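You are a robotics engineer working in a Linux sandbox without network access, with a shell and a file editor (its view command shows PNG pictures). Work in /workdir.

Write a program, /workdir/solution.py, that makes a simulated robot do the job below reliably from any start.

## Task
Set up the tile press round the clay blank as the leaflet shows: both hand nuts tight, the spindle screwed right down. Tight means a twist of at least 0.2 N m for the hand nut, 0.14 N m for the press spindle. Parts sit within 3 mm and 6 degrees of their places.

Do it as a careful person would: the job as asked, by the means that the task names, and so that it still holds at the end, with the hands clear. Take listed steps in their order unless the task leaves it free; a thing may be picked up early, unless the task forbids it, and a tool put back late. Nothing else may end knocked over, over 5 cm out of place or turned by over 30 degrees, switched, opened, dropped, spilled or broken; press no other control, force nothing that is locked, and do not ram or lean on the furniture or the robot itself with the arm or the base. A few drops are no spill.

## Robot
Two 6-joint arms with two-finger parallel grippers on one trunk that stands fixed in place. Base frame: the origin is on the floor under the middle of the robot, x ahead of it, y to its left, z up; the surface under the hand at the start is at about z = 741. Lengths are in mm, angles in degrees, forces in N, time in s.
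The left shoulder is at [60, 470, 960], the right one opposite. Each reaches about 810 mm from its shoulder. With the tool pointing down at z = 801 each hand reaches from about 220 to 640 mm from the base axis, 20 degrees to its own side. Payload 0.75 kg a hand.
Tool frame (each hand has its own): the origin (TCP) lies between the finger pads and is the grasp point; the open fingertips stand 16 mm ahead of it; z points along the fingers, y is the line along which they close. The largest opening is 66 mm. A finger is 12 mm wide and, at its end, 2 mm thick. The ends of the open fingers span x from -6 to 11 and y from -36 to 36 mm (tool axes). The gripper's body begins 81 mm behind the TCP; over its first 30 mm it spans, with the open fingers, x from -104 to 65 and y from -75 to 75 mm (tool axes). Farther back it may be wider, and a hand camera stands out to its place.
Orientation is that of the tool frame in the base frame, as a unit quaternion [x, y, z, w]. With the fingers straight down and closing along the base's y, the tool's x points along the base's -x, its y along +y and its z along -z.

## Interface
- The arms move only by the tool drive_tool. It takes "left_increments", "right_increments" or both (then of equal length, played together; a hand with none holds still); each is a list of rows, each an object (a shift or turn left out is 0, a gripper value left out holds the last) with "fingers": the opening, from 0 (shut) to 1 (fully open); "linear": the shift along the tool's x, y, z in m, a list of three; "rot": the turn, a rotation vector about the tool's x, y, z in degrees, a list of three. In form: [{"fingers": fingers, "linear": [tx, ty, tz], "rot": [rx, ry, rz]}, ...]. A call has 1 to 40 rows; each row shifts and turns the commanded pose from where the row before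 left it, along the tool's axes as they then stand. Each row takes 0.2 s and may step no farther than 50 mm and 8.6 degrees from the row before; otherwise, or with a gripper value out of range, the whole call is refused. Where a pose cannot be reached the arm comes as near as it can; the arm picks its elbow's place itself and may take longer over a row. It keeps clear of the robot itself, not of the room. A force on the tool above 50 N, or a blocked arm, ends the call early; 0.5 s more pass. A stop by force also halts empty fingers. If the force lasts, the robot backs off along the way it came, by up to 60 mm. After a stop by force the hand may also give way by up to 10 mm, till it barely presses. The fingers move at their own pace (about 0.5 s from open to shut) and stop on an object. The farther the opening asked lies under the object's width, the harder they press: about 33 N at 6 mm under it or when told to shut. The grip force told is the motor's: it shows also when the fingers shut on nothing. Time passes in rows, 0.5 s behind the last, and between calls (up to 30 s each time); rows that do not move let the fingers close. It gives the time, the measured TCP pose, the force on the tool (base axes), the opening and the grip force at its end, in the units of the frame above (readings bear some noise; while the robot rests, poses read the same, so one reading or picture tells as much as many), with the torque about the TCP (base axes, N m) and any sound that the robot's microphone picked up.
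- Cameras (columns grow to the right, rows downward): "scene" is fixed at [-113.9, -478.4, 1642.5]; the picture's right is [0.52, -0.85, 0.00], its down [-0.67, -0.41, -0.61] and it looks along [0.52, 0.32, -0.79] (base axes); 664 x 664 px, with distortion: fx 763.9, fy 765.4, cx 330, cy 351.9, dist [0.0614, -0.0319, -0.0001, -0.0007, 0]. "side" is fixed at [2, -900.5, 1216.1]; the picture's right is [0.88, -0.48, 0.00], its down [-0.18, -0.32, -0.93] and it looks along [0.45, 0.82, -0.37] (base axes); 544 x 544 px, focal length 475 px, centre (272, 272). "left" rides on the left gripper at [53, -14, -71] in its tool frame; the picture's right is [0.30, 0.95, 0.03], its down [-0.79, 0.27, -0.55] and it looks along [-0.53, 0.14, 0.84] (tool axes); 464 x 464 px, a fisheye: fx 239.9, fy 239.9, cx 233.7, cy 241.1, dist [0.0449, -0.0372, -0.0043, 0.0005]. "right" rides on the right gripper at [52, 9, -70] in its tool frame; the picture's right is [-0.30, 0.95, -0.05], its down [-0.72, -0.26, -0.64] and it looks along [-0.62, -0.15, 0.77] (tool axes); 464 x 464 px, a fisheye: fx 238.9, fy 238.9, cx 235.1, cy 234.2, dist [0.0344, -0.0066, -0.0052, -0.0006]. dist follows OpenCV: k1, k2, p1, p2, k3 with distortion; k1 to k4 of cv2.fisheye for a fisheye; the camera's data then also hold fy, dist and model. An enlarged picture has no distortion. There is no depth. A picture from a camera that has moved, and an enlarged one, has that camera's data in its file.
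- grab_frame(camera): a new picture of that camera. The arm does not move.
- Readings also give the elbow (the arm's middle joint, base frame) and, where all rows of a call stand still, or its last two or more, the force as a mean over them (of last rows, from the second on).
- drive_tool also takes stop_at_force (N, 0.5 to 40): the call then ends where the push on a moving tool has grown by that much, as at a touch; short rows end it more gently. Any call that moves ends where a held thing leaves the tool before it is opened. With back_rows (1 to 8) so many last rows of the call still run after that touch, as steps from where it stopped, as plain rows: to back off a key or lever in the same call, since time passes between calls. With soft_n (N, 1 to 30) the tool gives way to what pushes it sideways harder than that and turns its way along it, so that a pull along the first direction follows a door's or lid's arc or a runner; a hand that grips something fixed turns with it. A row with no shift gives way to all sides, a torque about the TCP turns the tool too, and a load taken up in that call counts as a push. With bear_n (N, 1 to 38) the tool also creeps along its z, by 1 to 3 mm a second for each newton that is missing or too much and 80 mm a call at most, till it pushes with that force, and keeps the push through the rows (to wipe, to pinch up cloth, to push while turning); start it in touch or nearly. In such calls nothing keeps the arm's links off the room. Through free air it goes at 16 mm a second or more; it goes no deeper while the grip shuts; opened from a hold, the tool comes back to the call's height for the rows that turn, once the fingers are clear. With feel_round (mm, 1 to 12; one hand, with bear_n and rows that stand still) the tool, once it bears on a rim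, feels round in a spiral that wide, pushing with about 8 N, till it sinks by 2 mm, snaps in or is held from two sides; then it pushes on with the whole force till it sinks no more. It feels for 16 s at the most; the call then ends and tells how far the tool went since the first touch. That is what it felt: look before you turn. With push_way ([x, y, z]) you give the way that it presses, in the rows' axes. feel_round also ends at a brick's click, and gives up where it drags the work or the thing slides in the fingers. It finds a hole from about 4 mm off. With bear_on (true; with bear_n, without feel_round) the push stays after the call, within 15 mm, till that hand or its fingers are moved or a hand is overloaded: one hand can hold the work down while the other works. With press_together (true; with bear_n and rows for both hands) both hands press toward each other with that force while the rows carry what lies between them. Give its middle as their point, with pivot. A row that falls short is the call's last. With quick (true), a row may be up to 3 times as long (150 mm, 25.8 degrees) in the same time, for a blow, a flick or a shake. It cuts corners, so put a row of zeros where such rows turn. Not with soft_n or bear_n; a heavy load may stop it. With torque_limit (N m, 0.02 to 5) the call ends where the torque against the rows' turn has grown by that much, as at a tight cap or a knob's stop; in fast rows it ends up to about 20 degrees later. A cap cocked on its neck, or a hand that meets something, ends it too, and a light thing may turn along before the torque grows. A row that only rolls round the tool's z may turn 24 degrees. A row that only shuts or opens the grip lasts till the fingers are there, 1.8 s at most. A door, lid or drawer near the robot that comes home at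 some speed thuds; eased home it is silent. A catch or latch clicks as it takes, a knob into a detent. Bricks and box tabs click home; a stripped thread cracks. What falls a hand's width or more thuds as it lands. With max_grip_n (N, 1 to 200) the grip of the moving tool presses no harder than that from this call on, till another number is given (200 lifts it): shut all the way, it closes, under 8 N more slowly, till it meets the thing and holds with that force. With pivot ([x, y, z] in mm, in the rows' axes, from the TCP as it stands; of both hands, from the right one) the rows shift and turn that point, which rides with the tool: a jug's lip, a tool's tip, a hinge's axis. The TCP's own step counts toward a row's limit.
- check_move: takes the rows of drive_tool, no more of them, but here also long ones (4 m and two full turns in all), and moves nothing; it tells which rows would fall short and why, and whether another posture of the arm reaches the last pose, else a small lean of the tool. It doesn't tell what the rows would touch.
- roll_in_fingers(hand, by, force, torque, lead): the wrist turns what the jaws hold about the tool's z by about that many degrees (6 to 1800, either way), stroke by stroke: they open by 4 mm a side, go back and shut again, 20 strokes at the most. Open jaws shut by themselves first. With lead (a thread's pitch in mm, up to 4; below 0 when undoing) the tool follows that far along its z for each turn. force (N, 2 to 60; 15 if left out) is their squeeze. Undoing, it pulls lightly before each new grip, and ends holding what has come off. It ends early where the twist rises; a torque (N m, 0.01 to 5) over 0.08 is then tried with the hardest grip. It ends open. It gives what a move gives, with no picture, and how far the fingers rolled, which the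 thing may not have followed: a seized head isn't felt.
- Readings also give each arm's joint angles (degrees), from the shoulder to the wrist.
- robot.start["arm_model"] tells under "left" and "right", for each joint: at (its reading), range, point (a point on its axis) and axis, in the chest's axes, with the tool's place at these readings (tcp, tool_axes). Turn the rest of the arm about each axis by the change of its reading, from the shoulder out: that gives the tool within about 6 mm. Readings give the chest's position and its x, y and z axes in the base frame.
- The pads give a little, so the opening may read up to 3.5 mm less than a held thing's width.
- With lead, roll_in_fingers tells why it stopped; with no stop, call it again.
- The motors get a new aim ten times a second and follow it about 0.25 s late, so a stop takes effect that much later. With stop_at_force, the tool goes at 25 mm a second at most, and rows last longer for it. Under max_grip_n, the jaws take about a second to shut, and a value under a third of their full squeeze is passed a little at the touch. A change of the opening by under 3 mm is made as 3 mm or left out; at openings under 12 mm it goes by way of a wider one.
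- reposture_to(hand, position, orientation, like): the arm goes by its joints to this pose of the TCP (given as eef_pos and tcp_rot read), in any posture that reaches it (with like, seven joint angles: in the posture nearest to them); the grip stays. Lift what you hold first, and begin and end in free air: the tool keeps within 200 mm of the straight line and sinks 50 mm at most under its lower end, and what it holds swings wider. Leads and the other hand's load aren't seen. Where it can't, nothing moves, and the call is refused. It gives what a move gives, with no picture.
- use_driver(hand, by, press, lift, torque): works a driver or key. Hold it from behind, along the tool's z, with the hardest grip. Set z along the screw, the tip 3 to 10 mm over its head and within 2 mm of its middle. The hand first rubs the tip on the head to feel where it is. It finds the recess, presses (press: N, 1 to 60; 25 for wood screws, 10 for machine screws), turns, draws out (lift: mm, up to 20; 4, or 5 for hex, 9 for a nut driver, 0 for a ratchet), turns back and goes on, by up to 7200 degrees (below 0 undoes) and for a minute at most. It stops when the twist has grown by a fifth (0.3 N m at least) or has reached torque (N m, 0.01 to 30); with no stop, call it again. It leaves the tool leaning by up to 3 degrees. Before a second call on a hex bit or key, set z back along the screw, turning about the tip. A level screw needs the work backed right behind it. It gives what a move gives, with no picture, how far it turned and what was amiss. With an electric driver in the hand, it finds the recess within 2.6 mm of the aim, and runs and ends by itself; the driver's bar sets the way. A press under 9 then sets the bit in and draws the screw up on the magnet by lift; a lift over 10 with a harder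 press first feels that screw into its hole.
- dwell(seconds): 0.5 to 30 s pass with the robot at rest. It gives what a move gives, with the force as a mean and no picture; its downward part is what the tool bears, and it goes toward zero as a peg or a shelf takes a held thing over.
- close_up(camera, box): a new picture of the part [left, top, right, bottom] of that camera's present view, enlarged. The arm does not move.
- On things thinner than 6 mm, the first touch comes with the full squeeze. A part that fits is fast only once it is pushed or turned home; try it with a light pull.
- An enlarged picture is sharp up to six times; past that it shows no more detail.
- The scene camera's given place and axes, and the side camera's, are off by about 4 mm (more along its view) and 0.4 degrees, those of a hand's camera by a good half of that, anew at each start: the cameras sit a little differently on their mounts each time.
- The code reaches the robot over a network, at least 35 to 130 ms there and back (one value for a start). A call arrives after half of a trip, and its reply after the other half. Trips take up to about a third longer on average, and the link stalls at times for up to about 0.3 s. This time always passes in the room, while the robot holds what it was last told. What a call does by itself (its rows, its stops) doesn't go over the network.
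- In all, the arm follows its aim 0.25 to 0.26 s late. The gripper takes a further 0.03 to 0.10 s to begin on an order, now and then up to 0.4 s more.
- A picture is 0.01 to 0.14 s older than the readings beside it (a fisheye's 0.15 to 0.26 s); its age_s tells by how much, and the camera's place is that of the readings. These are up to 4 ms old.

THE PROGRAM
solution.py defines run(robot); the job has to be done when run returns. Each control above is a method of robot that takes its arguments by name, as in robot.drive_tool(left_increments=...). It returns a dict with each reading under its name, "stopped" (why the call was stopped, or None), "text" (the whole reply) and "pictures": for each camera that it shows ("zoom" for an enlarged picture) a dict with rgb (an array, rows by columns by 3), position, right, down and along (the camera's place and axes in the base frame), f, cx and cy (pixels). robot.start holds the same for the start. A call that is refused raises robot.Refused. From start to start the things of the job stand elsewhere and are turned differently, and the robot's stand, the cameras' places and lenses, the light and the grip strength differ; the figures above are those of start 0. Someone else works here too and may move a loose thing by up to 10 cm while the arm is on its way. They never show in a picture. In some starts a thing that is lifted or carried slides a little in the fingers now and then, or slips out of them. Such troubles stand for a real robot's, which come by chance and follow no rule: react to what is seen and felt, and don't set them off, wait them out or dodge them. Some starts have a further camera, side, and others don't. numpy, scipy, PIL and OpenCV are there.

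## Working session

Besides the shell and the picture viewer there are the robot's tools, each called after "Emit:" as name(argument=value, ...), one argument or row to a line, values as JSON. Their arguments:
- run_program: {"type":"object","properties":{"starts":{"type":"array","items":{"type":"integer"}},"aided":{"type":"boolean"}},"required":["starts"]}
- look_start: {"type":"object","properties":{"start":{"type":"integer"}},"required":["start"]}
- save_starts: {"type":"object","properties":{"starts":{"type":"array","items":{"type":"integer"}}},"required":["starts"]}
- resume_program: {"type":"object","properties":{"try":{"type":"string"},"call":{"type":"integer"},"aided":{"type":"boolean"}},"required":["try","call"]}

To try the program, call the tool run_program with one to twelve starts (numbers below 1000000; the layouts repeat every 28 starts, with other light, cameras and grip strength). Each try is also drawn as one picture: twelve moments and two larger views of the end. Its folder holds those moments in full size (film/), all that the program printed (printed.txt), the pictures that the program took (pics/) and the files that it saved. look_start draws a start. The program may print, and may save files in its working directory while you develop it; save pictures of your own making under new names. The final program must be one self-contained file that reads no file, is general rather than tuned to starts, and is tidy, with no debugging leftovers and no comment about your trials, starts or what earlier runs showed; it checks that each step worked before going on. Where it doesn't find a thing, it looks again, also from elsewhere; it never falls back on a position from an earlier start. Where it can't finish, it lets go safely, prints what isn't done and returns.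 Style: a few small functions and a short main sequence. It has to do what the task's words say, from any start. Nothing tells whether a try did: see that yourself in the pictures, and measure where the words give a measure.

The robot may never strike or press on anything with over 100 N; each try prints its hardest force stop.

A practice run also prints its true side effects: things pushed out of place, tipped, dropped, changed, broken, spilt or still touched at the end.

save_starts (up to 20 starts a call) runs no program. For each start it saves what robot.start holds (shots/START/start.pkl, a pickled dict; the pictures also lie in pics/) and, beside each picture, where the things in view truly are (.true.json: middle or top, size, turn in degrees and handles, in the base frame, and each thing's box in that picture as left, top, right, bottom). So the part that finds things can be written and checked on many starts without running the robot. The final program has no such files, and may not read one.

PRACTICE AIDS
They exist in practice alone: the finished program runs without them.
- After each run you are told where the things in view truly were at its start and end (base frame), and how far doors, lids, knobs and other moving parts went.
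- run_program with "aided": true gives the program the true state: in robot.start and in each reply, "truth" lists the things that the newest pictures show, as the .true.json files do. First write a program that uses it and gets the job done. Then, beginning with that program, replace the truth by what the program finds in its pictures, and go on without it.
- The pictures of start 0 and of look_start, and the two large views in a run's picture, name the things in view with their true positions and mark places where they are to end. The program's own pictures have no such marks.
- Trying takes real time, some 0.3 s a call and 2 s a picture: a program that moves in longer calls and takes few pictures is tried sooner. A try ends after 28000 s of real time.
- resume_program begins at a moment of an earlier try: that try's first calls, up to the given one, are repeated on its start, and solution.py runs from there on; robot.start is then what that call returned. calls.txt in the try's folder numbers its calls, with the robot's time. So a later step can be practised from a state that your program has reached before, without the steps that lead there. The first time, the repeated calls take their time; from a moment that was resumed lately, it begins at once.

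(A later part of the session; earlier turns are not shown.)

```bash
cd /workdir && cat src/60_detect.py src/65_pins.py
```

```text
# ---------------------------------------------------------------- finding things

CORNER, FAR_CORNER, CELL = np.array([140.0, -620.0]), np.array([860.0, 680.0]), 2.0
GROUND = ground_grid(CORNER, FAR_CORNER, CELL, 0)
FLAT_SLACK = (10, 10, 1.5, 0.3, 0.3, 10)


def cells(points):
    """The index into a map of the ground for each point."""
    index = ((points[..., :2] - CORNER) / CELL + 0.5).astype(np.int32)
    return np.clip(index[..., 0], 0, GROUND.shape[0] - 1), np.clip(index[..., 1], 0, GROUND.shape[1] - 1)


def footprint(points):
    corners = cv2.convexHull(np.stack(cells(points)[::-1], -1))
    return cv2.fillConvexPoly(np.zeros(GROUND.shape[:2], np.uint8), corners, 1) > 0


def disc(centre, radius):
    return norm((GROUND - centre)[..., :2], axis=2) < radius


def grown(area, margin):
    brush = cv2.getStructuringElement(cv2.MORPH_ELLIPSE, (2 * int(margin / CELL) + 1,) * 2)
    return cv2.dilate(area.astype(np.float32), brush).astype(area.dtype)


def top_view(views, z):
    """The views joined into one from above, sharp at this height, in colours relative to the table's."""
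    grid, total, weights = GROUND + Z * z, np.full(GROUND.shape, -5e-7), 1e-7
    for view in views:
        rgb, seen = view.colours(grid)
        colours, steep = np.log(rgb + np.float32(8)), unit(view.eye - grid)[..., 2]
        below = colours[seen & (steep > 0.65) & (abs(grid[..., 0] - 450) < 200) & (abs(grid[..., 1] - 80) < 420)]
        if len(below) > 500:
            table = np.median(below[below[:, 2] >= np.median(below[:, 2])], 0)
            weight = (steep ** 12 * cv2.blur(np.float32(~grown(~seen, 10)), (7, 7)))[..., None]
            total, weights = total + (colours - table) * weight, weights + weight
    return np.float32(total / weights @ np.array([[1 / 3, 1, 0], [1 / 3, -1, 1], [1 / 3, 0, -1]]))


def edge_maps(top):
    """For eight directions of an edge, how clearly the top view shows one."""
    down, across = (cv2.Sobel(top, cv2.CV_32F, *way) / 8 for way in ((0, 1), (1, 0)))
    for angle in np.radians(np.arange(8, dtype=np.float32) * 22.5):
        c, s = np.cos(angle), np.sin(angle)
        strength = np.maximum(norm(across * c - down * s, axis=2) - norm(down * c + across * s, axis=2), 0)
        yield cv2.blur(cv2.dilate(strength ** 2 / (strength ** 2 + 0.025 ** 2), np.ones((3, 3))), (3, 3))


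def pattern_mean(maps, offsets):
    """For each cell, the mean of the maps' values, each taken at its offset from that cell."""
    return sum(np.roll(values, -np.round(offset[:2] / CELL).astype(int), (0, 1)) for values, offset in zip(maps, offsets)) / len(offsets)


def likeness(part, top):
    """A map of how like the part's colour the top view is."""
    colour, spread = COLOURS[part.kind]
    return np.float32(np.exp(-0.5 * (((top - colour) / spread) ** 2).sum(2)))


def colour_match(part, views, frame):
    """How well the views show the part's colour in this pose, from 0 to 1."""
    core = apply(frame, part.shape.core)
    return min(1.0, 2 * likeness(part, top_view(views, core[:, 2].max()))[cells(core)].mean())


def proposals(part, rest, views, table, allowed):
    """The poses at which the part, lying this way, best matches the top view, each with its match in colour."""
    level = np.median(part.shape.visible(rest, Z * 1e4)[0][:, 2])
    top, upright = top_view(views, table + level), abs(rest[2, 2]) > 0.99
    edges, alike = list(edge_maps(top)), likeness(part, top)
    angles = np.arange(0, 360 / len(part.twins) if upright else 360, min(10, 700 / np.ptp(part.shape.points)))
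    scores, hues = [], []
    for angle in angles:
        points, ways, _ = part.shape.visible(spin(angle) @ rest, Z * 1e4)
        use = np.flatnonzero((abs(ways[:, 2]) < 0.7) & (abs(points[:, 2] - level) < 25))
        use = use[::len(use) // 90 + 1]
        outline = pattern_mean([edges[round(heading(way) / 22.5) % 8] for way in ways[use]], points[use])
        hues.append(pattern_mean(repeat(alike), apply(spin(angle) @ rest, part.shape.core)))
        scores.append(hues[-1] * outline ** 2 * allowed)
    scores = np.array(scores)
    for _ in range(4 if upright else 12):
        k, *cell = np.unravel_index(scores.argmax(), scores.shape)
        yield pose(GROUND[tuple(cell)] + Z * table) @ spin(angles[k]) @ rest, hues[k][tuple(cell)]
        similar = np.cos(np.radians(angles - angles[k])) > (-2 if upright else 0.9)
        scores[similar[:, None, None] & disc(GROUND[tuple(cell)], 16)] = 0


def facing(views, point, count=4):
    """The views that show this point best."""
    near = sorted((view for view in views if norm(view.eye - point) < 520), key=lambda view: norm(view.eye - point))
    return [v for v in near if v.contains(v.project(point), 25)[0] and not hidden(point[None], v.eye, v.fingers(), -3)[0]][:count]


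def settle_on_table(part, views, frame, reach, blockers=()):
    """The pose of a part that lies on the table within reach of this pose, and the share of its edges found."""
    centre, steps = pose(apply(frame, part.shape.middle)), np.linspace(-reach, reach, 19)
    turned = [centre @ spin(k * 120 / np.ptp(part.shape.points)) @ inv(centre) @ frame for k in range(-2, 3)]
    frame = slide(views, part.shape, turned, box(steps, steps, [0]), blockers)
    return fit(views, part.alone, frame, FLAT_SLACK, 3, blockers)


def table_area(top):
    """Where the table is: within the long straight edges at which the darker floor ends."""
    area, slope = np.ones(GROUND.shape[:2], bool), np.stack(np.gradient(cv2.blur(top[..., 0], (3, 3))), -1)
    for inward in (0, 90):
        rises = []
        for angle in np.arange(inward - 20, inward + 20, 0.5):
            normal = turn(Z * angle)[:, 0]
            depth = np.int32((GROUND @ normal + 1200) / CELL)
            rise = np.bincount(depth.ravel(), (np.clip(slope @ normal[:2], -0.1, 0.1) * np.clip(2 * top[..., 0] + 2.2, 0, 1)).ravel())
            rises.append((rise.max(), depth > rise.argmax()))
        rise, inside = max(rises, key=lambda found: found[0])
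        DEBUG[inward] = rise  #DEV
        area &= inside | (rise < 4)
    return area


def come_to_rest(part, frame, surface):
    """The pose, raised and tipped so that the part's middle is as low as this map of heights allows."""
    points, centre = apply(frame, part.shape.points), pose(apply(frame, part.shape.middle))
    x, y, _ = (points - centre[:3, 3]).T
    rise, *slopes = linprog([1, 0, 0], np.c_[-np.ones(len(x)), -y, x], points[:, 2] - surface[cells(points)],
                            bounds=[(None, None), (-0.8, 0.8), (-0.8, 0.8)]).x
    return nudged(centre, np.r_[0, 0, rise, np.degrees(np.arctan(slopes)), 0]) @ inv(centre) @ frame


def settle_on_things(part, views, frame, surface, blockers):
    """The pose of a part that lies on or against other things near this pose, and the share of its edges found."""
    shifts, fits = box(*[range(-8, 9, 2)] * 2, (-5, 0, 5)), []
    for step in box((-5, 5), (-5, 5), [0]):
        guess = slide(views, part.shape, [come_to_rest(part, pose(step) @ frame, surface)], shifts, blockers)
        fits.append(fit(views, part.alone, guess, (8, 8, 8, 4, 4, 8), 5, blockers))
    return max(fits, key=lambda found: found[1] * part.credit(found[0]))


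def wrong_face(part, view, frame):
    """Whether a part in this pose would show its boss or flower where the picture doesn't, or the other way round."""
    if part.kind not in FACES or abs(frame[2, 2]) < 0.7:
        return False
    (*radii, on_top), upright = FACES[part.kind], frame[2, 2] > 0
    rings = [at_height(ring(radius * part.scale), 2 * part.shape.middle[2] * upright) for radius in radii]
    inner, outer = np.log(view.colours(apply(frame, rings))[0][..., 0] + 16.0)
    ripple, brighter = np.median(abs(inner - np.roll(inner, 2))), np.median(inner) - np.median(outer)
    DEBUG["boss"] = ripple, brighter  #DEV
    return (ripple > 0.035 if part.kind == "die" else brighter > 0.22) != (upright == on_top)


def detect(part, rest, views, table, allowed, others, surface=None):
    """The likeliest pose of a part that lies this way within the allowed area, and how sure it is.
    It is sought on the table, or on a surface that is given as a map of heights."""
    blockers, best = [solid for other in others for solid in other.solids], (rest, 0.0)
    taken = np.any([footprint(other.points) for other in others], 0)
    level, allowed = (table, allowed & ~taken) if surface is None else (table + 15, allowed & grown(surface > table, 80))
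    for frame, hue in proposals(part, rest, views, level, allowed):
        near = facing(views, apply(frame, part.shape.middle))
        if near:
            frame, score = (settle_on_table(part, near, frame, 9, blockers) if surface is None
                            else settle_on_things(part, near, frame, surface, blockers))
            if allowed[cells(apply(frame, part.shape.middle))] and distance(apply(frame, part.shape.points), blockers).min() > -4:
                score *= min(1.0, 2 * hue) if surface is None else colour_match(part, near, frame)
                score *= part.credit(frame) * (0.3 if wrong_face(part, near[0], frame) else 1)
                DEBUG.setdefault("cand", []).append((part.kind, frame, score, hue, DEBUG.get("boss")))  #DEV
                best = max(best, (frame, score - 0.05 * (surface is not None)), key=lambda found: found[1])
    return best


def measure_scale(parts, views):
    """The parts' true scale and the table's height, from where the parts seem to be in each view."""
    sights = []
    for part in parts:
        found = [(*fit([view], part.alone, part.frame, (20, 20, 20, 0.3, 0.3, 3), 8), view.eye) for view in views]
        found = sorted(found, key=lambda item: -item[1] / norm(item[2] - part.middle))[:6]
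        sights.append([(eye, frame[:3, 3] - eye) for frame, _, eye in found])
    eyes, rays = np.moveaxis(sights, 2, 0)
    ratios = np.arange(0.9, 1.1, 0.001)
    places = eyes + ratios[:, None, None, None] * rays
    best = norm(places - np.median(places, 2, keepdims=True), axis=3).sum((1, 2)).argmin()
    DEBUG["scale"] = places[best][0], 0  #DEV
    return parts[0].scale * ratios[best], np.median(places[best, ..., 2])


# ---------------------------------------------------------------- finding a fallen pin
# A pin mirrors any colour. It is told by its streaks: parallel edges of its own length that no known part explains.

ALONG_A_PIN = [box((x - 4, x, x + 4), (-3, 0, 3), [0]) for x in (-13, 0, 13)]
BESIDE_A_PIN = [box((-35, -31, 31, 35), (-3, 0, 3), [0]), box(range(-16, 17, 8), (-15, 15), [0])]


def unexplained(view, known):
    """The pixels away from the edges of known parts and off their slim, shiny pieces."""
    mask = np.ones((view.size, view.size), np.uint8)
    for part in known:
        frame = fit([view], part.alone, part.frame, (2, 2, 1, 0.3, 0.3, 1), 4)[0]
        points, ways, _ = part.shape.visible(frame, view.eye)
        cv2.polylines(mask, np.int32(view.project(points[:, None] + ways[:, None] * [[-2], [2]]).round()), False, 0, 5)
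        for piece in part.shape.pieces:
            if np.ptp(piece[:, 0]) < 20:
                cv2.fillConvexPoly(mask, cv2.convexHull(np.int32(view.project(apply(frame, piece)))), 0)
    return mask


def streaks(views, masks, z, angles):
    """For each direction, how clearly the views show a thin light or dark line at this height, within their masks."""
    grid, total, weights = GROUND + Z * z, np.zeros((len(angles), *GROUND.shape[:2]), np.float32), 0.05
    for view, mask in zip(views, masks):
        rgb, seen = view.colours(grid)
        fresh = ~grown(~seen | (cv2.remap(mask, np.float32(view.project(grid)), None, cv2.INTER_NEAREST) == 0), 2)
        weight = np.float32(unit(view.eye - grid)[..., 2] ** 8 * grown(fresh, 2))
        down, across = np.gradient(np.log(rgb.mean(2, dtype=np.float32) + 30))
        for k, angle in enumerate(np.radians(angles, dtype=np.float32)):
            c, s = np.cos(angle), np.sin(angle)
            slope, askew = (across * c - down * s) * fresh, abs(down * c + across * s)
            line = np.maximum(np.minimum(grown(slope - askew, 4), grown(-slope - askew, 4)), 0)
            total[k] += weight * line ** 2 / (line ** 2 + 0.08 ** 2)
        weights = weights + weight
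    return total / weights


def pin_proposals(part, views, known, surface, allowed):
    """The poses at which a pin seems to lie on this map of heights, each with the clearness of its streaks."""
    masks, angles = [unexplained(view, known) for view in views], np.arange(0, 180, 10)
    scores, table = np.zeros((len(angles), *allowed.shape)), surface.min()
    for level in table + np.arange(0, 41, 10):
        borne = allowed & (surface < level + 6) & (grown(surface, 22) > level - 6)
        for k, lines in enumerate(streaks(views, masks, level + 4, angles)):
            along, beside = ([pattern_mean(repeat(lines), apply(spin(angles[k]), points)) for points in pattern]
                             for pattern in (ALONG_A_PIN, BESIDE_A_PIN))
            scores[k] = np.maximum(scores[k], (np.min(along, 0) - beside[0] - beside[1] / 2) * borne)
    for _ in range(5):
        k, *cell = np.unravel_index(scores.argmax(), scores.shape)
        yield pose(GROUND[tuple(cell)] + Z * table) @ spin(angles[k]) @ part.rests[0], scores.max()
        scores[:, disc(GROUND[tuple(cell)], 20)] = 0


def lying_pins(part, views, known, surface, allowed):
    """The poses at which a pin may lie that has fallen from where it was onto this map of heights, and how sure each is."""
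    blockers = [solid for other in known for solid in other.solids]
    for frame, clear in pin_proposals(part, views, known, surface, allowed):
        near = facing(views, apply(frame, part.shape.middle))
        if near:
            for reach in (6, 2):
                frame, score = settle_on_table(part, near, come_to_rest(part, frame, surface), reach, blockers)
            DEBUG.setdefault("cand", []).append((frame, clear, score))  #DEV
            yield come_to_rest(part, frame, surface), clear + 0.4 * score - norm(gap(frame, part.frame)[:2]) / 1500


def standing_pin(part, views, surface):
    """The likeliest pose of a pin that has landed on its end, under where it was."""
    feet = (GROUND + Z * surface[..., None])[disc(part.middle, 36)]
    return slide(views, part.shape, [pose(feet.mean(0))], feet - feet.mean(0))


def empty_hole(views, frame):
    """Whether the views show a black hole where a pin would stand in this pose."""
    mouths = [view.colours(apply(frame, ground_grid((-9, -9), (10, 10), 1, 14)))[0].mean(2) for view in facing(views, frame[:3, 3])]
    return sum(cv2.blur(grey, (5, 5))[6:13, 6:13].min() / (np.median(grey) + 1) - 0.3 for grey in mouths) < 0
```

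```bash
cd /workdir && cat src/70_bench.py src/75_plan.py
```

```text
# ---------------------------------------------------------------- the workbench

# Where the left hand looks from: place, turn about the upright, lean about x and y. The right hand mirrors it.
LOOKOUTS = [(330, 300, 990, 0, 0, 0), (520, 320, 990, 40, 0, -12), (500, 200, 960, -150, 0, 0), (520, 40, 980, -70, -18, -18),
            (400, 90, 940, -90, 0, 0), (300, 40, 980, 30, -15, 12), (400, 200, 930, 100, 10, -18)]
LOOSE = ["base", "crossbar", "punch", "mould", "pin holder", "clay", "spindle holder", "die", "nut", "nut", "spindle"]
SURE = 0.38
STAND_FRONT, STAND_TOP = 180, 835


def lookouts(arm, twist=0):
    for x, y, z, yaw, roll, pitch in LOOKOUTS:
        yield pose((x, y * arm.sign, z), turn((roll * arm.sign, pitch, 0))) @ spin(yaw * arm.sign + twist) @ DOWN


def around(points, margin):
    return (points[::5, None] + box(*[(-margin, margin)] * 2, [0])).reshape(-1, 3)


def members_of(group):
    """The shapes of a group of parts, each with its pose from the leading one."""
    return [(part.shape, inv(group[0].frame) @ part.frame) for part in group]


class Bench:
    """All that is known of the table and the things on it."""

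    def __init__(self, robot):
        self.robot, self.arms = robot, [Arm(robot, side) for side in ("left", "right")]
        self.parts, self.table, self.scale, self.chance = [], NOMINAL_TABLE, 0.96, np.random.default_rng(0)
        self.area, self.clutter = np.ones(GROUND.shape[:2], bool), np.full(GROUND.shape[:2], 135, np.float32)

    def all(self, kind):
        return [part for part in self.parts if part.kind == kind]

    @property
    def base(self):
        return self.parts[0]

    def stand(self, margin):
        """A map of how high the robot's own stand rises over the table."""
        return np.float32((STAND_TOP + margin - self.table) * (GROUND[..., 0] < STAND_FRONT + margin))

    def heights(self, skip=(), below=np.inf):
        """A map of how high things stand over the table."""
        result = np.maximum(self.clutter, self.stand(0))
        for part in self.parts:
            for piece in part.shape.pieces if part not in skip else []:
                corners = apply(part.frame, piece)
                height = np.float32(corners[:, 2].max() - self.table)
                result = np.maximum(result, footprint(corners) * height * (height < below))
        return result

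    def solids(self, skip=()):
        return [solid for part in self.parts if part not in skip for solid in part.solids]

    def travel(self, arm, goal):
        """Takes the hand and its load up, across over all that is in the way, and down to the goal."""
        other = self.arms[arm is self.arms[0]]
        if norm(gap(goal, arm.rest_pose())) > 1 and norm(gap(other.rest_pose(), other.tool())[:3]) > 40:
            self.travel(other, other.rest_pose())
        points = arm.hand_points(float(arm.value("opening")))
        if arm.load:
            points = np.r_[points, apply(arm.hold, arm.load.shape.points)]
        start, goal = arm.tool(), arm.within_reach(goal)
        route, heights = arm.route(start, goal), grown(self.heights([arm.load]), 24) + self.table + 20
        levels = np.array([f[2, 3] + (heights[cells(apply(f, points))] - apply(f, points)[:, 2]).max() for f in route])
        levels[[0, -1]] = np.maximum(levels[[0, -1]], (start[2, 3], goal[2, 3]))
        steps = np.maximum(abs(np.subtract.outer(*[np.arange(len(route))] * 2)) - 1, 0)
        levels = (levels - 16 * steps).max(1)
        levels = np.minimum(np.maximum.accumulate(levels), np.maximum.accumulate(levels[::-1])[::-1])
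        route = [shift(z=z - frame[2, 3]) @ frame for z, frame in zip(levels, route)]
        arm.go(straight(start, route[0], 22) + route[1:] + straight(route[-1], goal, 18))

    def tour(self, twist=0):
        """Pictures of the whole table from both hands."""
        views = []
        for arm in self.arms:
            for frame in lookouts(arm, twist):
                if arm.leeway(frame) > 0:
                    self.travel(arm, frame)
                    views.append(arm.look())
                    arm.calibrated = arm.calibrated or calibrate_camera(arm.look(apply(arm.tool(), FINGERTIPS)))
        DEBUG.get("tour", lambda v: None)(views)  #DEV
        return views

    def survey(self):
        """Calibrates the arms and finds all things, with further tours till all are found."""
        views = []
        for twist, least in ((0, SURE), (60, 0.85 * SURE), (-60, 0.65 * SURE)):
            views += self.tour(twist)
            self.table = calibrate_arms(self.arms, views)
            top = top_view(views, self.table)
            self.area = table_area(top)
            for _ in range(3):
                self.scale, self.table = measure_scale(self.find_all(LOOSE[:2], views, 0), views)
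            found = self.find_all(LOOSE, views, least)
            if sum(part.kind != "spindle holder" for part in found) == len(LOOSE) - 1:
                return self.take_stock(found, top)
        raise Trouble("not all parts of the press were found")

    def find_all(self, kinds, views, least):
        """Those of these things that the views show."""
        found, area = [], grown(self.area, 4)
        for kind in kinds:
            part = Part(kind, self.scale)
            part.frame, score = best_of([detect(part, rest, views, self.table, area, found) for rest in part.likely_rests()], 0.08)
            log("found", kind, score)  #DEV
            found += [part] * bool(score > least)
        return found

    def take_stock(self, found, top):
        """Notes the parts, the pins in their holder, and whatever else lies on the table."""
        self.parts = found
        holder = self.all("pin holder")[0]
        self.parts += [Part("pin", self.scale, holder.frame @ pose(self.scale * place)) for place in PINS_IN_HOLDER]
        strange = self.area & ((abs(top[..., 1:]).max(2) > 0.16) | (top[..., 0] < -1.0))
        for part in self.parts:
            strange &= ~grown(footprint(part.points), 22)
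        strange = ~grown(~grown(~grown(~strange, 8), 60), 50)
        self.clutter = np.float32(50 * strange)

    def group(self, part):
        """The parts that are fitted to a picture as one with this one, the leading one first."""
        if part is self.base or part.place is not None:
            return [self.base] + [other for other in self.parts if other.place is not None]
        rack = self.all("pin holder") + [pin for pin in self.all("pin") if "taken from" not in pin.nests]
        return rack if part in rack else [part]

    def locate(self, view, part, reach=12):
        """Brings the pose of a part on the table, and of those that go with it, up to date. Tells how sure it is."""
        group = self.group(part)
        if view.arm.load:
            view.arm.load.frame = view.tool @ view.arm.hold
        lead, members, blockers = group[0], members_of(group), self.solids(group)
        guesses = [lead.frame] + ([settle_on_table(lead, [view], lead.frame, reach, blockers)[0]] if reach else [])
        slack = (10, 10, 0.6 if view.arm.load else 3, 0.3, 0.3, 10)
        frame, score = best_of([fit([view], members, levelled(guess), slack, 2.5, blockers) for guess in guesses], 0.03)
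        score *= 1.5 if lead.kind == "pin" else 1
        log("locate", part.kind, score, gap(frame, lead.frame))  #DEV
        snap("locate " + part.kind, view, (members, frame, blockers))  #DEV
        if score > SURE:
            for other, (_, local) in zip(group, members):
                other.frame = frame @ local
        return score

    def watch_press(self, view, reach=12):
        if self.locate(view, self.base, reach) < 0.75 * SURE:
            raise Trouble("the press is not where it was", self.base)

    def overlook(self, point):
        """Two pictures of the surroundings of a point, from the nearer hand."""
        arm, views = self.arms[bool(point[1] < 0)], []
        way = (point - arm.shoulder)[:2]
        above = pose((*arm.shoulder[:2] + unit(way) * np.clip(norm(way), 300, 570), self.table + 200))
        arm.grip(WIDE_OPEN)
        for side in (-1, 1):
            self.travel(arm, above @ spin(heading(way) + 40 * side) @ spin(8, Y) @ DOWN @ shift(45))
            views.append(arm.look())
        return views

    def seek(self, part, views, radius, unknown=()):
        """The likeliest pose of a part within this radius of where it was, and how sure it is.
        Unknown are further parts whose poses can't be relied on."""
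        others = [other for other in self.parts if other not in [*self.group(part), *unknown]]
        allowed = self.area & disc(part.middle, radius) & np.any([disc(arm.shoulder, 790) for arm in self.arms], 0)
        surface = self.table - grown(-self.heights(self.group(part), 45 if part.kind == "pin" else 65), 2)
        nests = [*part.nests.values(), *(self.base.frame @ berth for berth in part.berths)]
        if part.kind == "pin":
            return self.seek_pin(part, views, nests, others, surface, allowed)
        found = [detect(part, rest, views, self.table, allowed, others) for rest in part.likely_rests()]
        if part is self.base:
            found += [self.weigh(part, views, found[0][0] @ twin) for twin in part.twins]
        elif max(score for _, score in found) < 1.8 * SURE:
            found += [detect(part, rest, views, self.table, allowed, others, surface) for rest in part.likely_rests()]
        found += [(nest, 0.9 * self.weigh(part, views, nest)[1] * colour_match(part, views, nest)) for nest in nests]
        log("search", part.kind, radius, np.array([(tilt(f), s) for f, s in found]).ravel())  #DEV
        return best_of(found, 0.06)

    def seek_pin(self, pin, views, nests, others, surface, allowed):
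        """The likeliest pose of a fallen pin: in a hole, on its end or lying."""
        frame, score = self.weigh(pin, views, standing_pin(pin, views[:2], surface))
        found = [(nest, 1.1 * self.weigh(pin, views, nest)[1]) for nest in nests] + [(frame, 0.85 * score)]
        found = [(frame, score * (not empty_hole(views, frame))) for frame, score in found]
        found += lying_pins(pin, views, others, surface, allowed)
        log("search", pin.kind, len(views), np.array([(tilt(f), s) for f, s in found]).ravel())  #DEV
        return best_of([(frame, score * pin.credit(frame)) for frame, score in found], 0)

    def weigh(self, part, views, frame):
        """Fits a part and those that go with it to the views, close to this pose."""
        near, blockers = facing(views, frame[:3, 3]), self.solids(self.group(part))
        return fit(near, members_of(self.group(part)), frame, (2, 2, 2, 0.5, 0.5, 10), 3, blockers) if near else (frame, 0.0)

    def note(self, lead, frame):
        """Notes the new pose of a part, and with it those of its group."""
        alike = [frame @ twin for twin in lead.twins] if tilt(frame) < 6 else [frame]
        change = min(alike, key=lambda found: norm(gap(found, lead.frame)[3:])) @ inv(lead.frame)
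        for part in self.group(lead):
            part.frame = change @ part.frame
            self.clutter *= ~grown(footprint(part.points), 30)

    def check_neighbours(self, lead, views):
        """Finds the other things again that have been moved, as far as the views show. Gives those that remain in doubt."""
        doubtful = []
        for other in dict.fromkeys(self.group(part)[0] for part in self.parts):
            unmoved = self.weigh(other, views, other.frame)[1]
            if other is not lead and 0 < unmoved < SURE and min(norm((view.eye - other.middle)[:2]) for view in views) < 280:
                frame, score = self.seek(other, views, 110, self.group(lead))
                log("neighbour", other.kind, unmoved, score, gap(frame, other.frame))  #DEV
                if score > max(1.2 * SURE, unmoved + 0.2):
                    self.note(other, frame)
                elif other is not self.base:
                    doubtful.append(other)
        return doubtful

    def check_spot(self, part, frame):
        """Looks whether all is as it was round the pose that a part is to be moved to."""
        views, before = self.overlook(frame[:3, 3]), grown(self.heights() > 0, 6)
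        DEBUG.get("searched", lambda *a: None)(self, part, views)  #DEV
        self.check_neighbours(part, views)
        if self.heights()[~before].any():
            raise Trouble(f"something has been moved where the {part.kind} is to go")

    def search(self, part):
        """Finds a part again that is not where it was thought to be: first nearby, then on the whole table."""
        lead, views = self.group(part)[0], self.overlook(part.middle)
        DEBUG.get("searched", lambda *a: None)(self, part, views)  #DEV
        for view in views:
            if part.berths and norm((view.eye - self.base.middle)[:2]) < 200:
                self.locate(view, self.base)
        frame, score = self.seek(lead, views, 170, self.check_neighbours(lead, views))
        if score < 1.3 * SURE:
            views += self.tour()
            DEBUG.get("searched", lambda *a: None)(self, part, views)  #DEV
            frame, score = best_of([(frame, score), self.seek(lead, views, 2000, self.check_neighbours(lead, views))], 0.08)
        if score < 0.8 * SURE:
            raise Lost(f"the {part.kind} is not to be found lying so that it can be used")
        snap("search", views[0], (lead.alone, frame, []))  #DEV
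        self.note(lead, frame)
        if frame is lead.nests.get("taken from"):
            del lead.nests["taken from"]


# ---------------------------------------------------------------- choosing grasps

NEVER, PER_MOVE, BACK_OF_TABLE = 1e3, 0.7, 600
SPOTS = box(range(230, 580, 15), range(-330, 480, 15), [0])


def opening_for(width):
    return min(WIDE_OPEN, width + 12)


def leaning(tools):
    return np.degrees(np.arccos(np.clip(-tools[..., 2, 2], -1, 1)))


def crowding(bench, part):
    """Maps of the heights of all other things, with ever wider margins round them."""
    heights = bench.heights([part])
    return np.stack([np.maximum(grown(heights, margin), bench.stand(room)) for margin, room in ((2, 0), (4, 10), (8, 16), (12, 22))], -1)


def pose_costs(bench, arm, tools, opening, maps):
    """How awkward each of these tool poses is, from lean, cant, reach and room round the hand; NEVER where it can't be."""
    costs, lean = np.full(len(tools), NEVER), leaning(tools)
    use = np.flatnonzero(lean < 63)
    leeway = np.minimum(arm.leeway(tools[use]), arm.leeway(shift(z=25) @ tools[use])) if len(use) else use
    use, leeway = use[leeway > 0], leeway[leeway > 0]
    hand = np.float32(arm.hand_points(opening))
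    slack = np.float32(bench.table + 0.04 * (TIP[2, 3] - hand[:, 2]) - 1)
    for first in range(0, len(use), 500):
        batch = use[first:first + 500]
        points = hand @ np.float32(tools[batch, :3, :3]).transpose(0, 2, 1) + np.float32(tools[batch, None, :3, 3])
        hits = (points[..., 2:] - slack[:, None] < maps[cells(points)]).any(1)
        costs[batch] = hits @ [NEVER, 1.0, 0.3, 0.1] + (lean[batch] / 60) ** 2
    canted = opening * (1 - norm(tools[use, :2, 1], axis=1)) > 7
    costs[use] += np.interp(leeway, (0, 4, 22), (4, 0.4, 0)) + 4 * canted
    for barred in arm.barred:
        costs += 3 * (norm((tools - barred) * [150, 150, 150, 1], axis=(1, 2)) < 80)
    return costs


def grasp_costs(bench, part, frames):
    """For each pose of the part, each arm and each grasp, how awkward it is to take or leave it there."""
    (grasps, widths, firm), maps = part.grasps(bench.arms[0]), crowding(bench, part)
    costs = np.zeros((len(frames), 2, len(grasps)))
    for (k, arm), width in product(enumerate(bench.arms), set(widths)):
        tools = (np.array(frames)[:, None] @ grasps[widths == width]).reshape(-1, 4, 4)
        costs[:, k, widths == width] = pose_costs(bench, arm, tools, opening_for(width), maps).reshape(len(frames), -1)
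    return costs + 0.3 * ~firm


def clearance(free):
    """A map of how far each free cell is from the nearest that is not."""
    return cv2.distanceTransform(free.astype(np.uint8), cv2.DIST_L2, 5) * CELL


def free_poses(bench, part, count, rests, avoid=np.False_):
    """A spread of poses in which the part could be laid on the table, the more the nearer to the robot's middle."""
    room = clearance(~grown(~bench.area, 14) & (bench.heights([part]) == 0) & (GROUND[..., 0] < BACK_OF_TABLE) & ~avoid)
    attitudes, found = [spin(yaw) @ rest for yaw in ROUND for rest in rests], []
    for k, attitude in enumerate(attitudes):
        points = apply(attitude, part.shape.points)
        points = np.r_[points[ConvexHull(points[:, :2]).vertices], points[::10]]
        found += [(*spot[:2], k, spare) for spot, spare in zip(SPOTS, room[cells(SPOTS[:, None] + points)].min(1)) if spare > 12]
    found = np.reshape(found, (-1, 4))
    appeal = np.minimum(found[:, 3], 35) / (1 + (found[:, 1] / 150) ** 2)
    chosen = found[np.argsort(bench.chance.exponential(size=len(found)) / appeal)[:count]]
    return [shift(x, y, bench.table) @ attitudes[int(k)] for x, y, k, _ in chosen]


def next_move(bench, part, goals, goal_costs, avoid=np.False_):
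    """The first move (arm, grasp's number, pose, its number if it's a goal) on the easiest way of the part to any goal.
    The part is laid down on the way where that lets a hand take it better. Where there is no way, the arm is None."""
    now = np.minimum(grasp_costs(bench, part, [part.frame]), grasp_costs(bench, part, [shift(z=3) @ part.frame]) + 5)
    frames, costs = list(goals), goal_costs
    for count in (100, 400):
        if (now + costs).min() > (1.3 if count == 100 else 4):
            stops = free_poses(bench, part, count, part.may_rest(), avoid)
            at_stops, onward = grasp_costs(bench, part, stops), goal_costs.min(0)
            for _ in range(2):
                via = at_stops + (at_stops + onward).min((1, 2), keepdims=True) + PER_MOVE * (5 if part.kind == "pin" else 1)
                onward = np.minimum(onward, via.min(0))
            frames, costs = frames + stops, np.concatenate([costs, via])
    k, arm, grasp = np.unravel_index((now + costs).argmin(), costs.shape)
    log("plan", part.kind, (now + costs).min(), "now", now[0, arm, grasp], "direct", (now + goal_costs).min(), "arm", arm, "goal" if k < len(goals) else "via", frames[k][:3, 3],  #DEV
        "lean", leaning(part.frame @ part.known_grasps[0][grasp]), leaning(frames[k] @ part.known_grasps[0][grasp]), "w", part.known_grasps[1][grasp])  #DEV
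    return bench.arms[arm] if (now + costs).min() < NEVER else None, grasp, frames[k], k if k < len(goals) else None
```

```bash
cd /workdir && cat src/80_handle.py src/85_base.py
```

```text
# ---------------------------------------------------------------- taking and leaving things

def reach_for(bench, arm, part, grasp, opening):
    """Brings the open fingers round a part, watching it on the way."""
    arm.grip(opening)
    before = part.middle
    bench.travel(arm, shift(z=part.points[:, 2].max() - apply(part.frame @ grasp, TIP[:3, 3])[2] + 35) @ part.frame @ grasp)
    if bench.locate(arm.look(), part) < SURE or norm(part.middle - before) > 14:
        raise Trouble(f"the {part.kind} is not where it was")
    for height, tolerance in ((part.points[:, 2].max() - apply(part.frame @ grasp, TIP[:3, 3])[2] + 8, 3.0), (0, 1.5)):
        arm.lower(shift(z=height) @ part.frame @ grasp, tolerance)
        if bench.locate(arm.look(), part, 0) < 0.75 * SURE:
            raise Trouble(f"the {part.kind} has been moved")


def pick(bench, arm, part, number):
    """Takes a part with the grasp of that number, and lifts it clear."""
    grasp, width, _ = (column[number] for column in part.grasps(arm))
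    part.misses.append(part.frame)
    reach_for(bench, arm, part, grasp, opening_for(width))
    if len(bench.group(part)) > 1:
        part.nests["taken from"] = part.frame
    log("pick", part.kind, "off", gap(part.frame @ grasp, arm.tool()))  #DEV
    if np.ptp(part.points[:, 2]) < 9:
        arm.bear(2, 1.0)
    hold = inv(arm.tool()) @ part.frame
    opening = arm.grip(0, SQUEEZE.get(part.kind, 200))
    log("gripped", opening, width, arm.value("finger_force"))  #DEV
    if not -4.5 < opening - width < 3:
        raise Trouble(f"the fingers did not get hold of the {part.kind}")
    arm.load, arm.hold = part, shift(y=-(hold @ grasp @ TIP)[1, 3]) @ hold
    part.misses, part.lifted = [], True
    arm.rise(32, 5)


def find_in_hand(view, part, hold):
    """The pose of a held part and the share of its edges found. The farther it seems to have slid, the more clearly
    the picture has to say so."""
    pinch, axes, steps = view.tool @ TIP, view.tool[:3, :3], np.linspace(-7.7, 7.7, 23)
    local, shifts = inv(TIP) @ hold, box(steps, [0], steps + 3) @ axes.T
    fits = [fit([view], [(part.shape, local)], pinch, (0.7, 0.4, 0.3, 0.8, 0.5, 1.5), 1.2, axes=axes)]
    for angle in range(-16, 17, 4):
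        guess = slide([view], part.shape, [pinch @ spin(cant, X) @ spin(angle, Y) @ local for cant in (0, -3, 3)], shifts)
        fits.append(fit([view], [(part.shape, local)], guess @ inv(local), (5, 0.5, 5, 2, 8, 2), 1.5, axes=axes))
    doubts = [0] + [0.05 + 0.009 * norm(gap(frame, pinch)) for frame, _ in fits[1:]]
    frame, score = fits[np.argmax([score - doubt for (_, score), doubt in zip(fits, doubts)])]
    log("hold", part.kind, fits[0][1], gap(inv(pinch) @ fits[0][0], np.eye(4)), score, gap(inv(pinch) @ frame, np.eye(4)))  #DEV
    snap("hold " + part.kind, view, ([(part.shape, local)], fits[0][0], []), *[([(part.shape, local)], frame, [])] * (frame is not fits[0][0]))  #DEV
    return frame @ local, score


def measure_hold(arm):
    """Measures how the load sits in the fingers, and tells whether it was recognised there."""
    part = arm.load
    view = arm.look(None if np.ptp(part.shape.points) > 85 else around(apply(arm.tool() @ arm.hold, part.shape.points), 18))
    frame, score = find_in_hand(view, part, arm.hold)
    if view.opening < 3:
        raise Trouble(f"the {part.kind} has slipped out of the fingers")
    if score > 0.5 * SURE:
        arm.hold, part.frame = inv(view.tool) @ frame, frame
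    return score > 0.5 * SURE


def let_go(arm, height=45):
    """Opens the fingers a little and draws them up."""
    arm.load = None
    arm.grip(float(arm.value("opening")) + 13)
    arm.rise(height)


def put(bench, arm, frame):
    """Lays the load on the table."""
    part = arm.load
    bench.travel(arm, shift(z=25) @ frame @ inv(arm.hold))
    measure_hold(arm)
    arm.lower(shift(z=9) @ frame @ inv(arm.hold), 5.0)
    arm.line(shift(z=-3) @ frame @ inv(arm.hold), 4)
    part.frame = frame
    let_go(arm)
    if bench.locate(arm.look(), part) < SURE:
        raise Trouble(f"the {part.kind} did not stay where it was laid")
    part.nests["laid"] = part.frame


def shoves(bench, part):
    """The ways to push a part with the shut fingertips: how awkward each is, the arm, its first and last pose."""
    maps, points, middle = crowding(bench, part), part.points, part.middle
    height = max(points[:, 2].max() - 9, bench.table + 3)
    for angle in ROUND:
        way = turn(Z * angle)[:, 0]
        along, across, _ = ((points[points[:, 2] > height - 6] - middle) @ turn(Z * angle)).T
        start = middle + way * (along[abs(across) < 14].min(initial=0) - 14) + Z * (height - middle[2])
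        tools = np.array([pose(start) @ spin(angle + yaw) @ spin(lean, Y) @ DOWN @ inv(TIP) for yaw in ROUND[::3] for lean in (-35, 0, 35)])
        blocked = (maps.mean(2) + 200 * ~bench.area)[cells(points + np.outer((15, 30, 45), way)[:, None])].mean()
        for arm in bench.arms:
            costs = sum(pose_costs(bench, arm, pose(way * step) @ tools, 0, maps) for step in (0, 20, 40, 60)) / 4
            yield costs.min() + blocked / 3 + np.ptp(points @ way) / 50, arm, tools[costs.argmin()], pose(60 * way) @ tools[costs.argmin()]


def shove(bench, part):
    """Pushes a part that no hand can take off what it leans on, off its narrow side or towards free room."""
    cost, arm, start, end = min(shoves(bench, part), key=lambda found: found[0])
    log("shove", cost, start @ TIP[:, 3], gap(end, start)[:2])  #DEV
    part.misses.append(part.frame)
    if cost < NEVER / 4:
        reach_for(bench, arm, part, inv(part.frame) @ start, 0)
        arm.line(end, 4)
        arm.rise(45)


def fetch(bench, part, goals, costs, avoid=np.False_):
    """Takes a part so that it can be brought to one of the goals. Gives the arm that holds it and the goal's number."""
    for _ in range(6):
        arm, grasp, frame, goal = next_move(bench, part, goals, costs, avoid)
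        if arm is None:
            shove(bench, part)
            raise Trouble(f"no hand could bring the {part.kind} to its place")
        if apply(frame, part.shape.points)[:, 2].min() < bench.table + 2:
            bench.check_spot(part, frame)
        pick(bench, arm, part, grasp)
        if goal is not None:
            return arm, goal
        put(bench, arm, frame)
    raise Trouble(f"the {part.kind} does not come to lie as a hand needs it")


def set_aside(bench, part, avoid):
    """Moves a part out of an area."""
    goals = free_poses(bench, part, 150, part.may_rest(), avoid)
    arm, goal = fetch(bench, part, goals, grasp_costs(bench, part, goals))
    put(bench, arm, goals[goal])


def lay_down(bench, arm):
    """Lays the load on any free spot: the way it usually lies, or else with the hand upright."""
    part = arm.load
    arm.rise(50, 5)
    for rests in (part.may_rest(), [part.lying(DOWN @ pose(axes=arm.hold[:3, :3]))]):
        frames = np.reshape(free_poses(bench, part, 400, rests), (-1, 1, 4, 4)) @ np.array(part.twins)
        tools = frames.reshape(-1, 4, 4) @ inv(arm.hold)
        costs = pose_costs(bench, arm, tools, opening_for(arm.value("opening")), crowding(bench, part))
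        if costs.min(initial=NEVER) < NEVER:
            return put(bench, arm, tools[costs.argmin()] @ arm.hold)


def empty_hand(bench, arm):
    """Lays down what the hand still holds, and draws it up clear of everything."""
    for _ in range(2):
        if arm.load:
            arm.load.frame = arm.tool() @ arm.hold
        if arm.load and arm.value("opening") > 3:
            with suppress(Trouble):
                lay_down(bench, arm)
    if arm.load or arm.tool()[2, 3] < bench.table + 190:
        let_go(arm, max(10, bench.table + 200 - arm.tool()[2, 3]))


def persist(step, bench, part, *details):
    """Does a step with a part. After any trouble it frees the hands, finds the part anew and tries again."""
    astray = []
    for _ in range(10):
        try:
            for thing in dict.fromkeys(astray):
                for arm in bench.arms:
                    empty_hand(bench, arm)
                bench.search(thing)
            return step(bench, part, *details)
        except Trouble as trouble:
            print(f"Trying again, as {trouble}.")
            log("TROUBLE", trouble)  #DEV
            DEBUG["truth"](bench, bench.arms[0], part.kind)  #DEV
            astray = [*trouble.astray, part]
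    raise Lost(f"there is no end of trouble with the {part.kind}")


# ---------------------------------------------------------------- bringing the base within reach
# Places and directions on the table are complex numbers here. Pulled by a post, the base follows like a trailer.

TRAIL, DRAG_STEP, DRAG_STEPS = 165.0, 10.0, 13
DRAG_WAYS = np.exp(1j * np.radians(ROUND))
PLATE = np.ravel(np.linspace(-100, 100, 11)[:, None] + 1j * np.linspace(-50, 50, 5))


def flat(vector):
    return complex(*vector[:2])


def spatial(places):
    return np.stack([np.real(places), np.imag(places), 0 * np.real(places)], -1)


def base_pose(bench, centre, axis):
    return shift(centre.real, centre.imag, bench.table) @ spin(np.angle(axis, deg=True))


def strain(bench, centres, axes):
    """How hard it is, with the base standing so, to reach its threads with an upright hand and to bring it the pins."""
    spots = np.multiply.outer(axes, [POSTS[0], 0, POSTS[1]]) * bench.scale + centres[..., None]
    spans = np.array([abs(spots - flat(arm.shoulder)) + [0, 8, 0] for arm in bench.arms])
    fetching = [max(abs(flat(pin.middle - arm.shoulder)) for pin in bench.all("pin")) < 660 for arm in bench.arms]
    span, pins = spans.min(0).max(-1), spans[fetching][..., 1].min(0, initial=999)
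    return np.maximum(span - 500, 0) / 70 + np.clip(span - 540, 0, 20) / 30 + 10 * (span > 560) + np.clip(pins - 580, 0, 100) / 25


def dragged(bench, centres, axes):
    """The base's centre and axis at each step of a drag in each direction, by the post that its axis points to."""
    posts, axes, steps = (centres + axes * POSTS[1] * bench.scale)[:, None], axes[:, None], []
    for _ in range(DRAG_STEPS):
        posts, axes = posts + DRAG_STEP * DRAG_WAYS, np.exp(1j * np.angle(axes * TRAIL * bench.scale + DRAG_STEP * DRAG_WAYS))
        steps.append((posts - axes * POSTS[1] * bench.scale, axes))
    return np.stack(steps, -1)


def plan_drags(bench, loose):
    """The drags, each as the base's poses on its way, that bring it within reach past the fewest loose parts."""
    room = clearance(bench.area & (bench.heights([bench.base] + loose) == 0))
    tight = np.clip(1 - room / 25, 0, 1) ** 2
    tags = sum(grown(footprint(part.points), 14).astype(np.uint8) << k for k, part in enumerate(loose))
    centres, axes = np.array([flat(bench.base.middle)]), np.array([flat(bench.base.frame[:, 0])])
    costs, met, plans, best = np.zeros(1), np.zeros(1, np.uint8), [[]], (strain(bench, centres, axes)[0], [])
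    for _ in range(4):
        centres, axes, costs, met, plans = np.tile(centres, 2), np.r_[axes, -axes], np.tile(costs, 2), np.tile(met, 2), plans * 2
        ways = dragged(bench, centres, axes)
        under = cells(spatial(np.complex64(ways[0, ..., None] + ways[1, ..., None] * PLATE * bench.scale)))
        pushed = (DRAG_WAYS / axes[:, None]).real < -0.3
        costs = (costs[:, None] + 1 + NEVER * pushed)[..., None] + np.cumsum(0.02 + tight[under].sum(-1) / 2, -1)
        met = met[:, None, None] | np.bitwise_or.accumulate(np.bitwise_or.reduce(tags[under], -1), -1)
        totals = costs + np.unpackbits(met[..., None], -1).sum(-1) + strain(bench, *ways)
        order = np.argsort(totals, None)
        coarse = np.c_[(ways[0].ravel() / 20).round(), (2 * ways[1].ravel() ** 2).round()][order]
        keep = np.unravel_index(order[np.sort(np.unique(coarse, axis=0, return_index=True)[1])[:80]], totals.shape)
        plans = [plans[i] + [np.c_[(centres[i], axes[i]), ways[:, i, j, :k + 1]].T] for i, j, k in zip(*keep)]
        centres, axes, costs, met = ways[0][keep], ways[1][keep], costs[keep], met[keep]
        best = min(best, (totals.min(), plans[0]), key=lambda found: found[0])
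    log("drags", best[0], [len(way) - 1 for way in best[1]])  #DEV
    return [[base_pose(bench, *state) for state in way] for way in best[1]]


def drag_grasp(bench, post, pull):
    """The arm and the grasp that suit best to pull the base by the post at this place."""
    grasps, widths, _ = bench.base.grasps(bench.arms[0])
    tools, maps = bench.base.frame @ grasps, crowding(bench, bench.base)
    slippery = (1 - (tools[:, :3, 1] @ unit(pull)) ** 2) * np.where(leaning(tools) < 28, 6, 1)
    stages = [shift(z=60)] + [pose(pull * share) for share in (0, 0.5, 1)]
    costs = np.array([sum(pose_costs(bench, arm, stage @ tools, opening_for(widths[0]), maps) for stage in stages) for arm in bench.arms])
    costs += slippery + NEVER * (norm((tools[:, :3, 3] - post)[:, :2], axis=1) > 40)
    arm, number = np.unravel_index(costs.argmin(), costs.shape)
    log("drag grasp", costs.min(), arm, "lean", leaning(tools[number]), "along", tools[number, :3, 1] @ unit(pull), pull)  #DEV
    if costs.min() >= NEVER:
        raise Lost("no hand can pull the base within reach")
    return bench.arms[arm], grasps[number]


def drag_base(bench, base, way):
    """Pulls the base along a way by one of its posts, unless it no longer stands where that way begins.
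    The more the hand lags, the farther ahead it aims and the more weight it takes off the table."""
    if min(norm(gap(way[0] @ twin, base.frame)) for twin in base.twins) > 15:
        return
    bench.check_spot(base, way[-1])
    post, end = (apply(frame, X * POSTS[1] * bench.scale) for frame in (way[0], way[-1]))
    pull = end - post + 3 * unit(end - post)
    arm, grasp = drag_grasp(bench, post, pull)
    reach_for(bench, arm, base, grasp, 36)
    if arm.grip(0) < 8:
        raise Trouble("the fingers did not get hold of the post")
    log("post", arm.value("opening"))  #DEV
    start = aim = arm.tool()
    with suppress(Stopped):
        for share in (0.3, 0.65, 1):
            lag = gap(aim, arm.tool())[:3] * [1, 1, 0]
            before, aim = aim, pose(pull * share + (unit(lag) + Z / 2) * min(norm(lag), 45)) @ start
            arm.follow(straight(before, aim, 4))
    log("dragged", gap(arm.tool(), start), arm.value("opening"), arm.value("ft_force"))  #DEV
    arm.line(arm.tool())
    arm.bear(2, 1.5)
    log("set down", gap(arm.tool(), start), arm.value("ft_force"))  #DEV
    let_go(arm, 115)
    base.frame = way[-1]
    bench.search(base)
    log("drag error", gap(base.frame, way[-1]), "turn", gap(way[-1], way[0])[5])  #DEV


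def hemmed_in(bench, part, frame):
    """Whether no hand could take the part with the base standing in this pose."""
    before, bench.base.frame = bench.base.frame, frame
    cost = grasp_costs(bench, part, [part.frame]).min()
    bench.base.frame = before
    return cost > grasp_costs(bench, part, [part.frame]).min() + 1


def bring_base_within_reach(bench):
    """Drags the base to where an upright hand can turn its nuts and spindle, and first clears the way."""
    loose = [part for part in bench.parts[1:] if part.kind in GRIPS and part.kind != "pin"]
    for _ in range(16):
        drags = plan_drags(bench, loose)
        if not drags:
            return
        swept = np.any([footprint(apply(frame, bench.base.shape.points)) for way in drags for frame in way[1:]], 0)
        blocking = [part for part in loose if grown(swept, 12)[cells(part.points)].any() or hemmed_in(bench, part, drags[-1][-1])]
        if blocking:
            persist(set_aside, bench, min(blocking, key=lambda part: grasp_costs(bench, part, [part.frame]).min()), grown(swept, 30))
        else:
            persist(drag_base, bench, bench.base, drags[0])
    raise Lost("the base does not come within reach")
```

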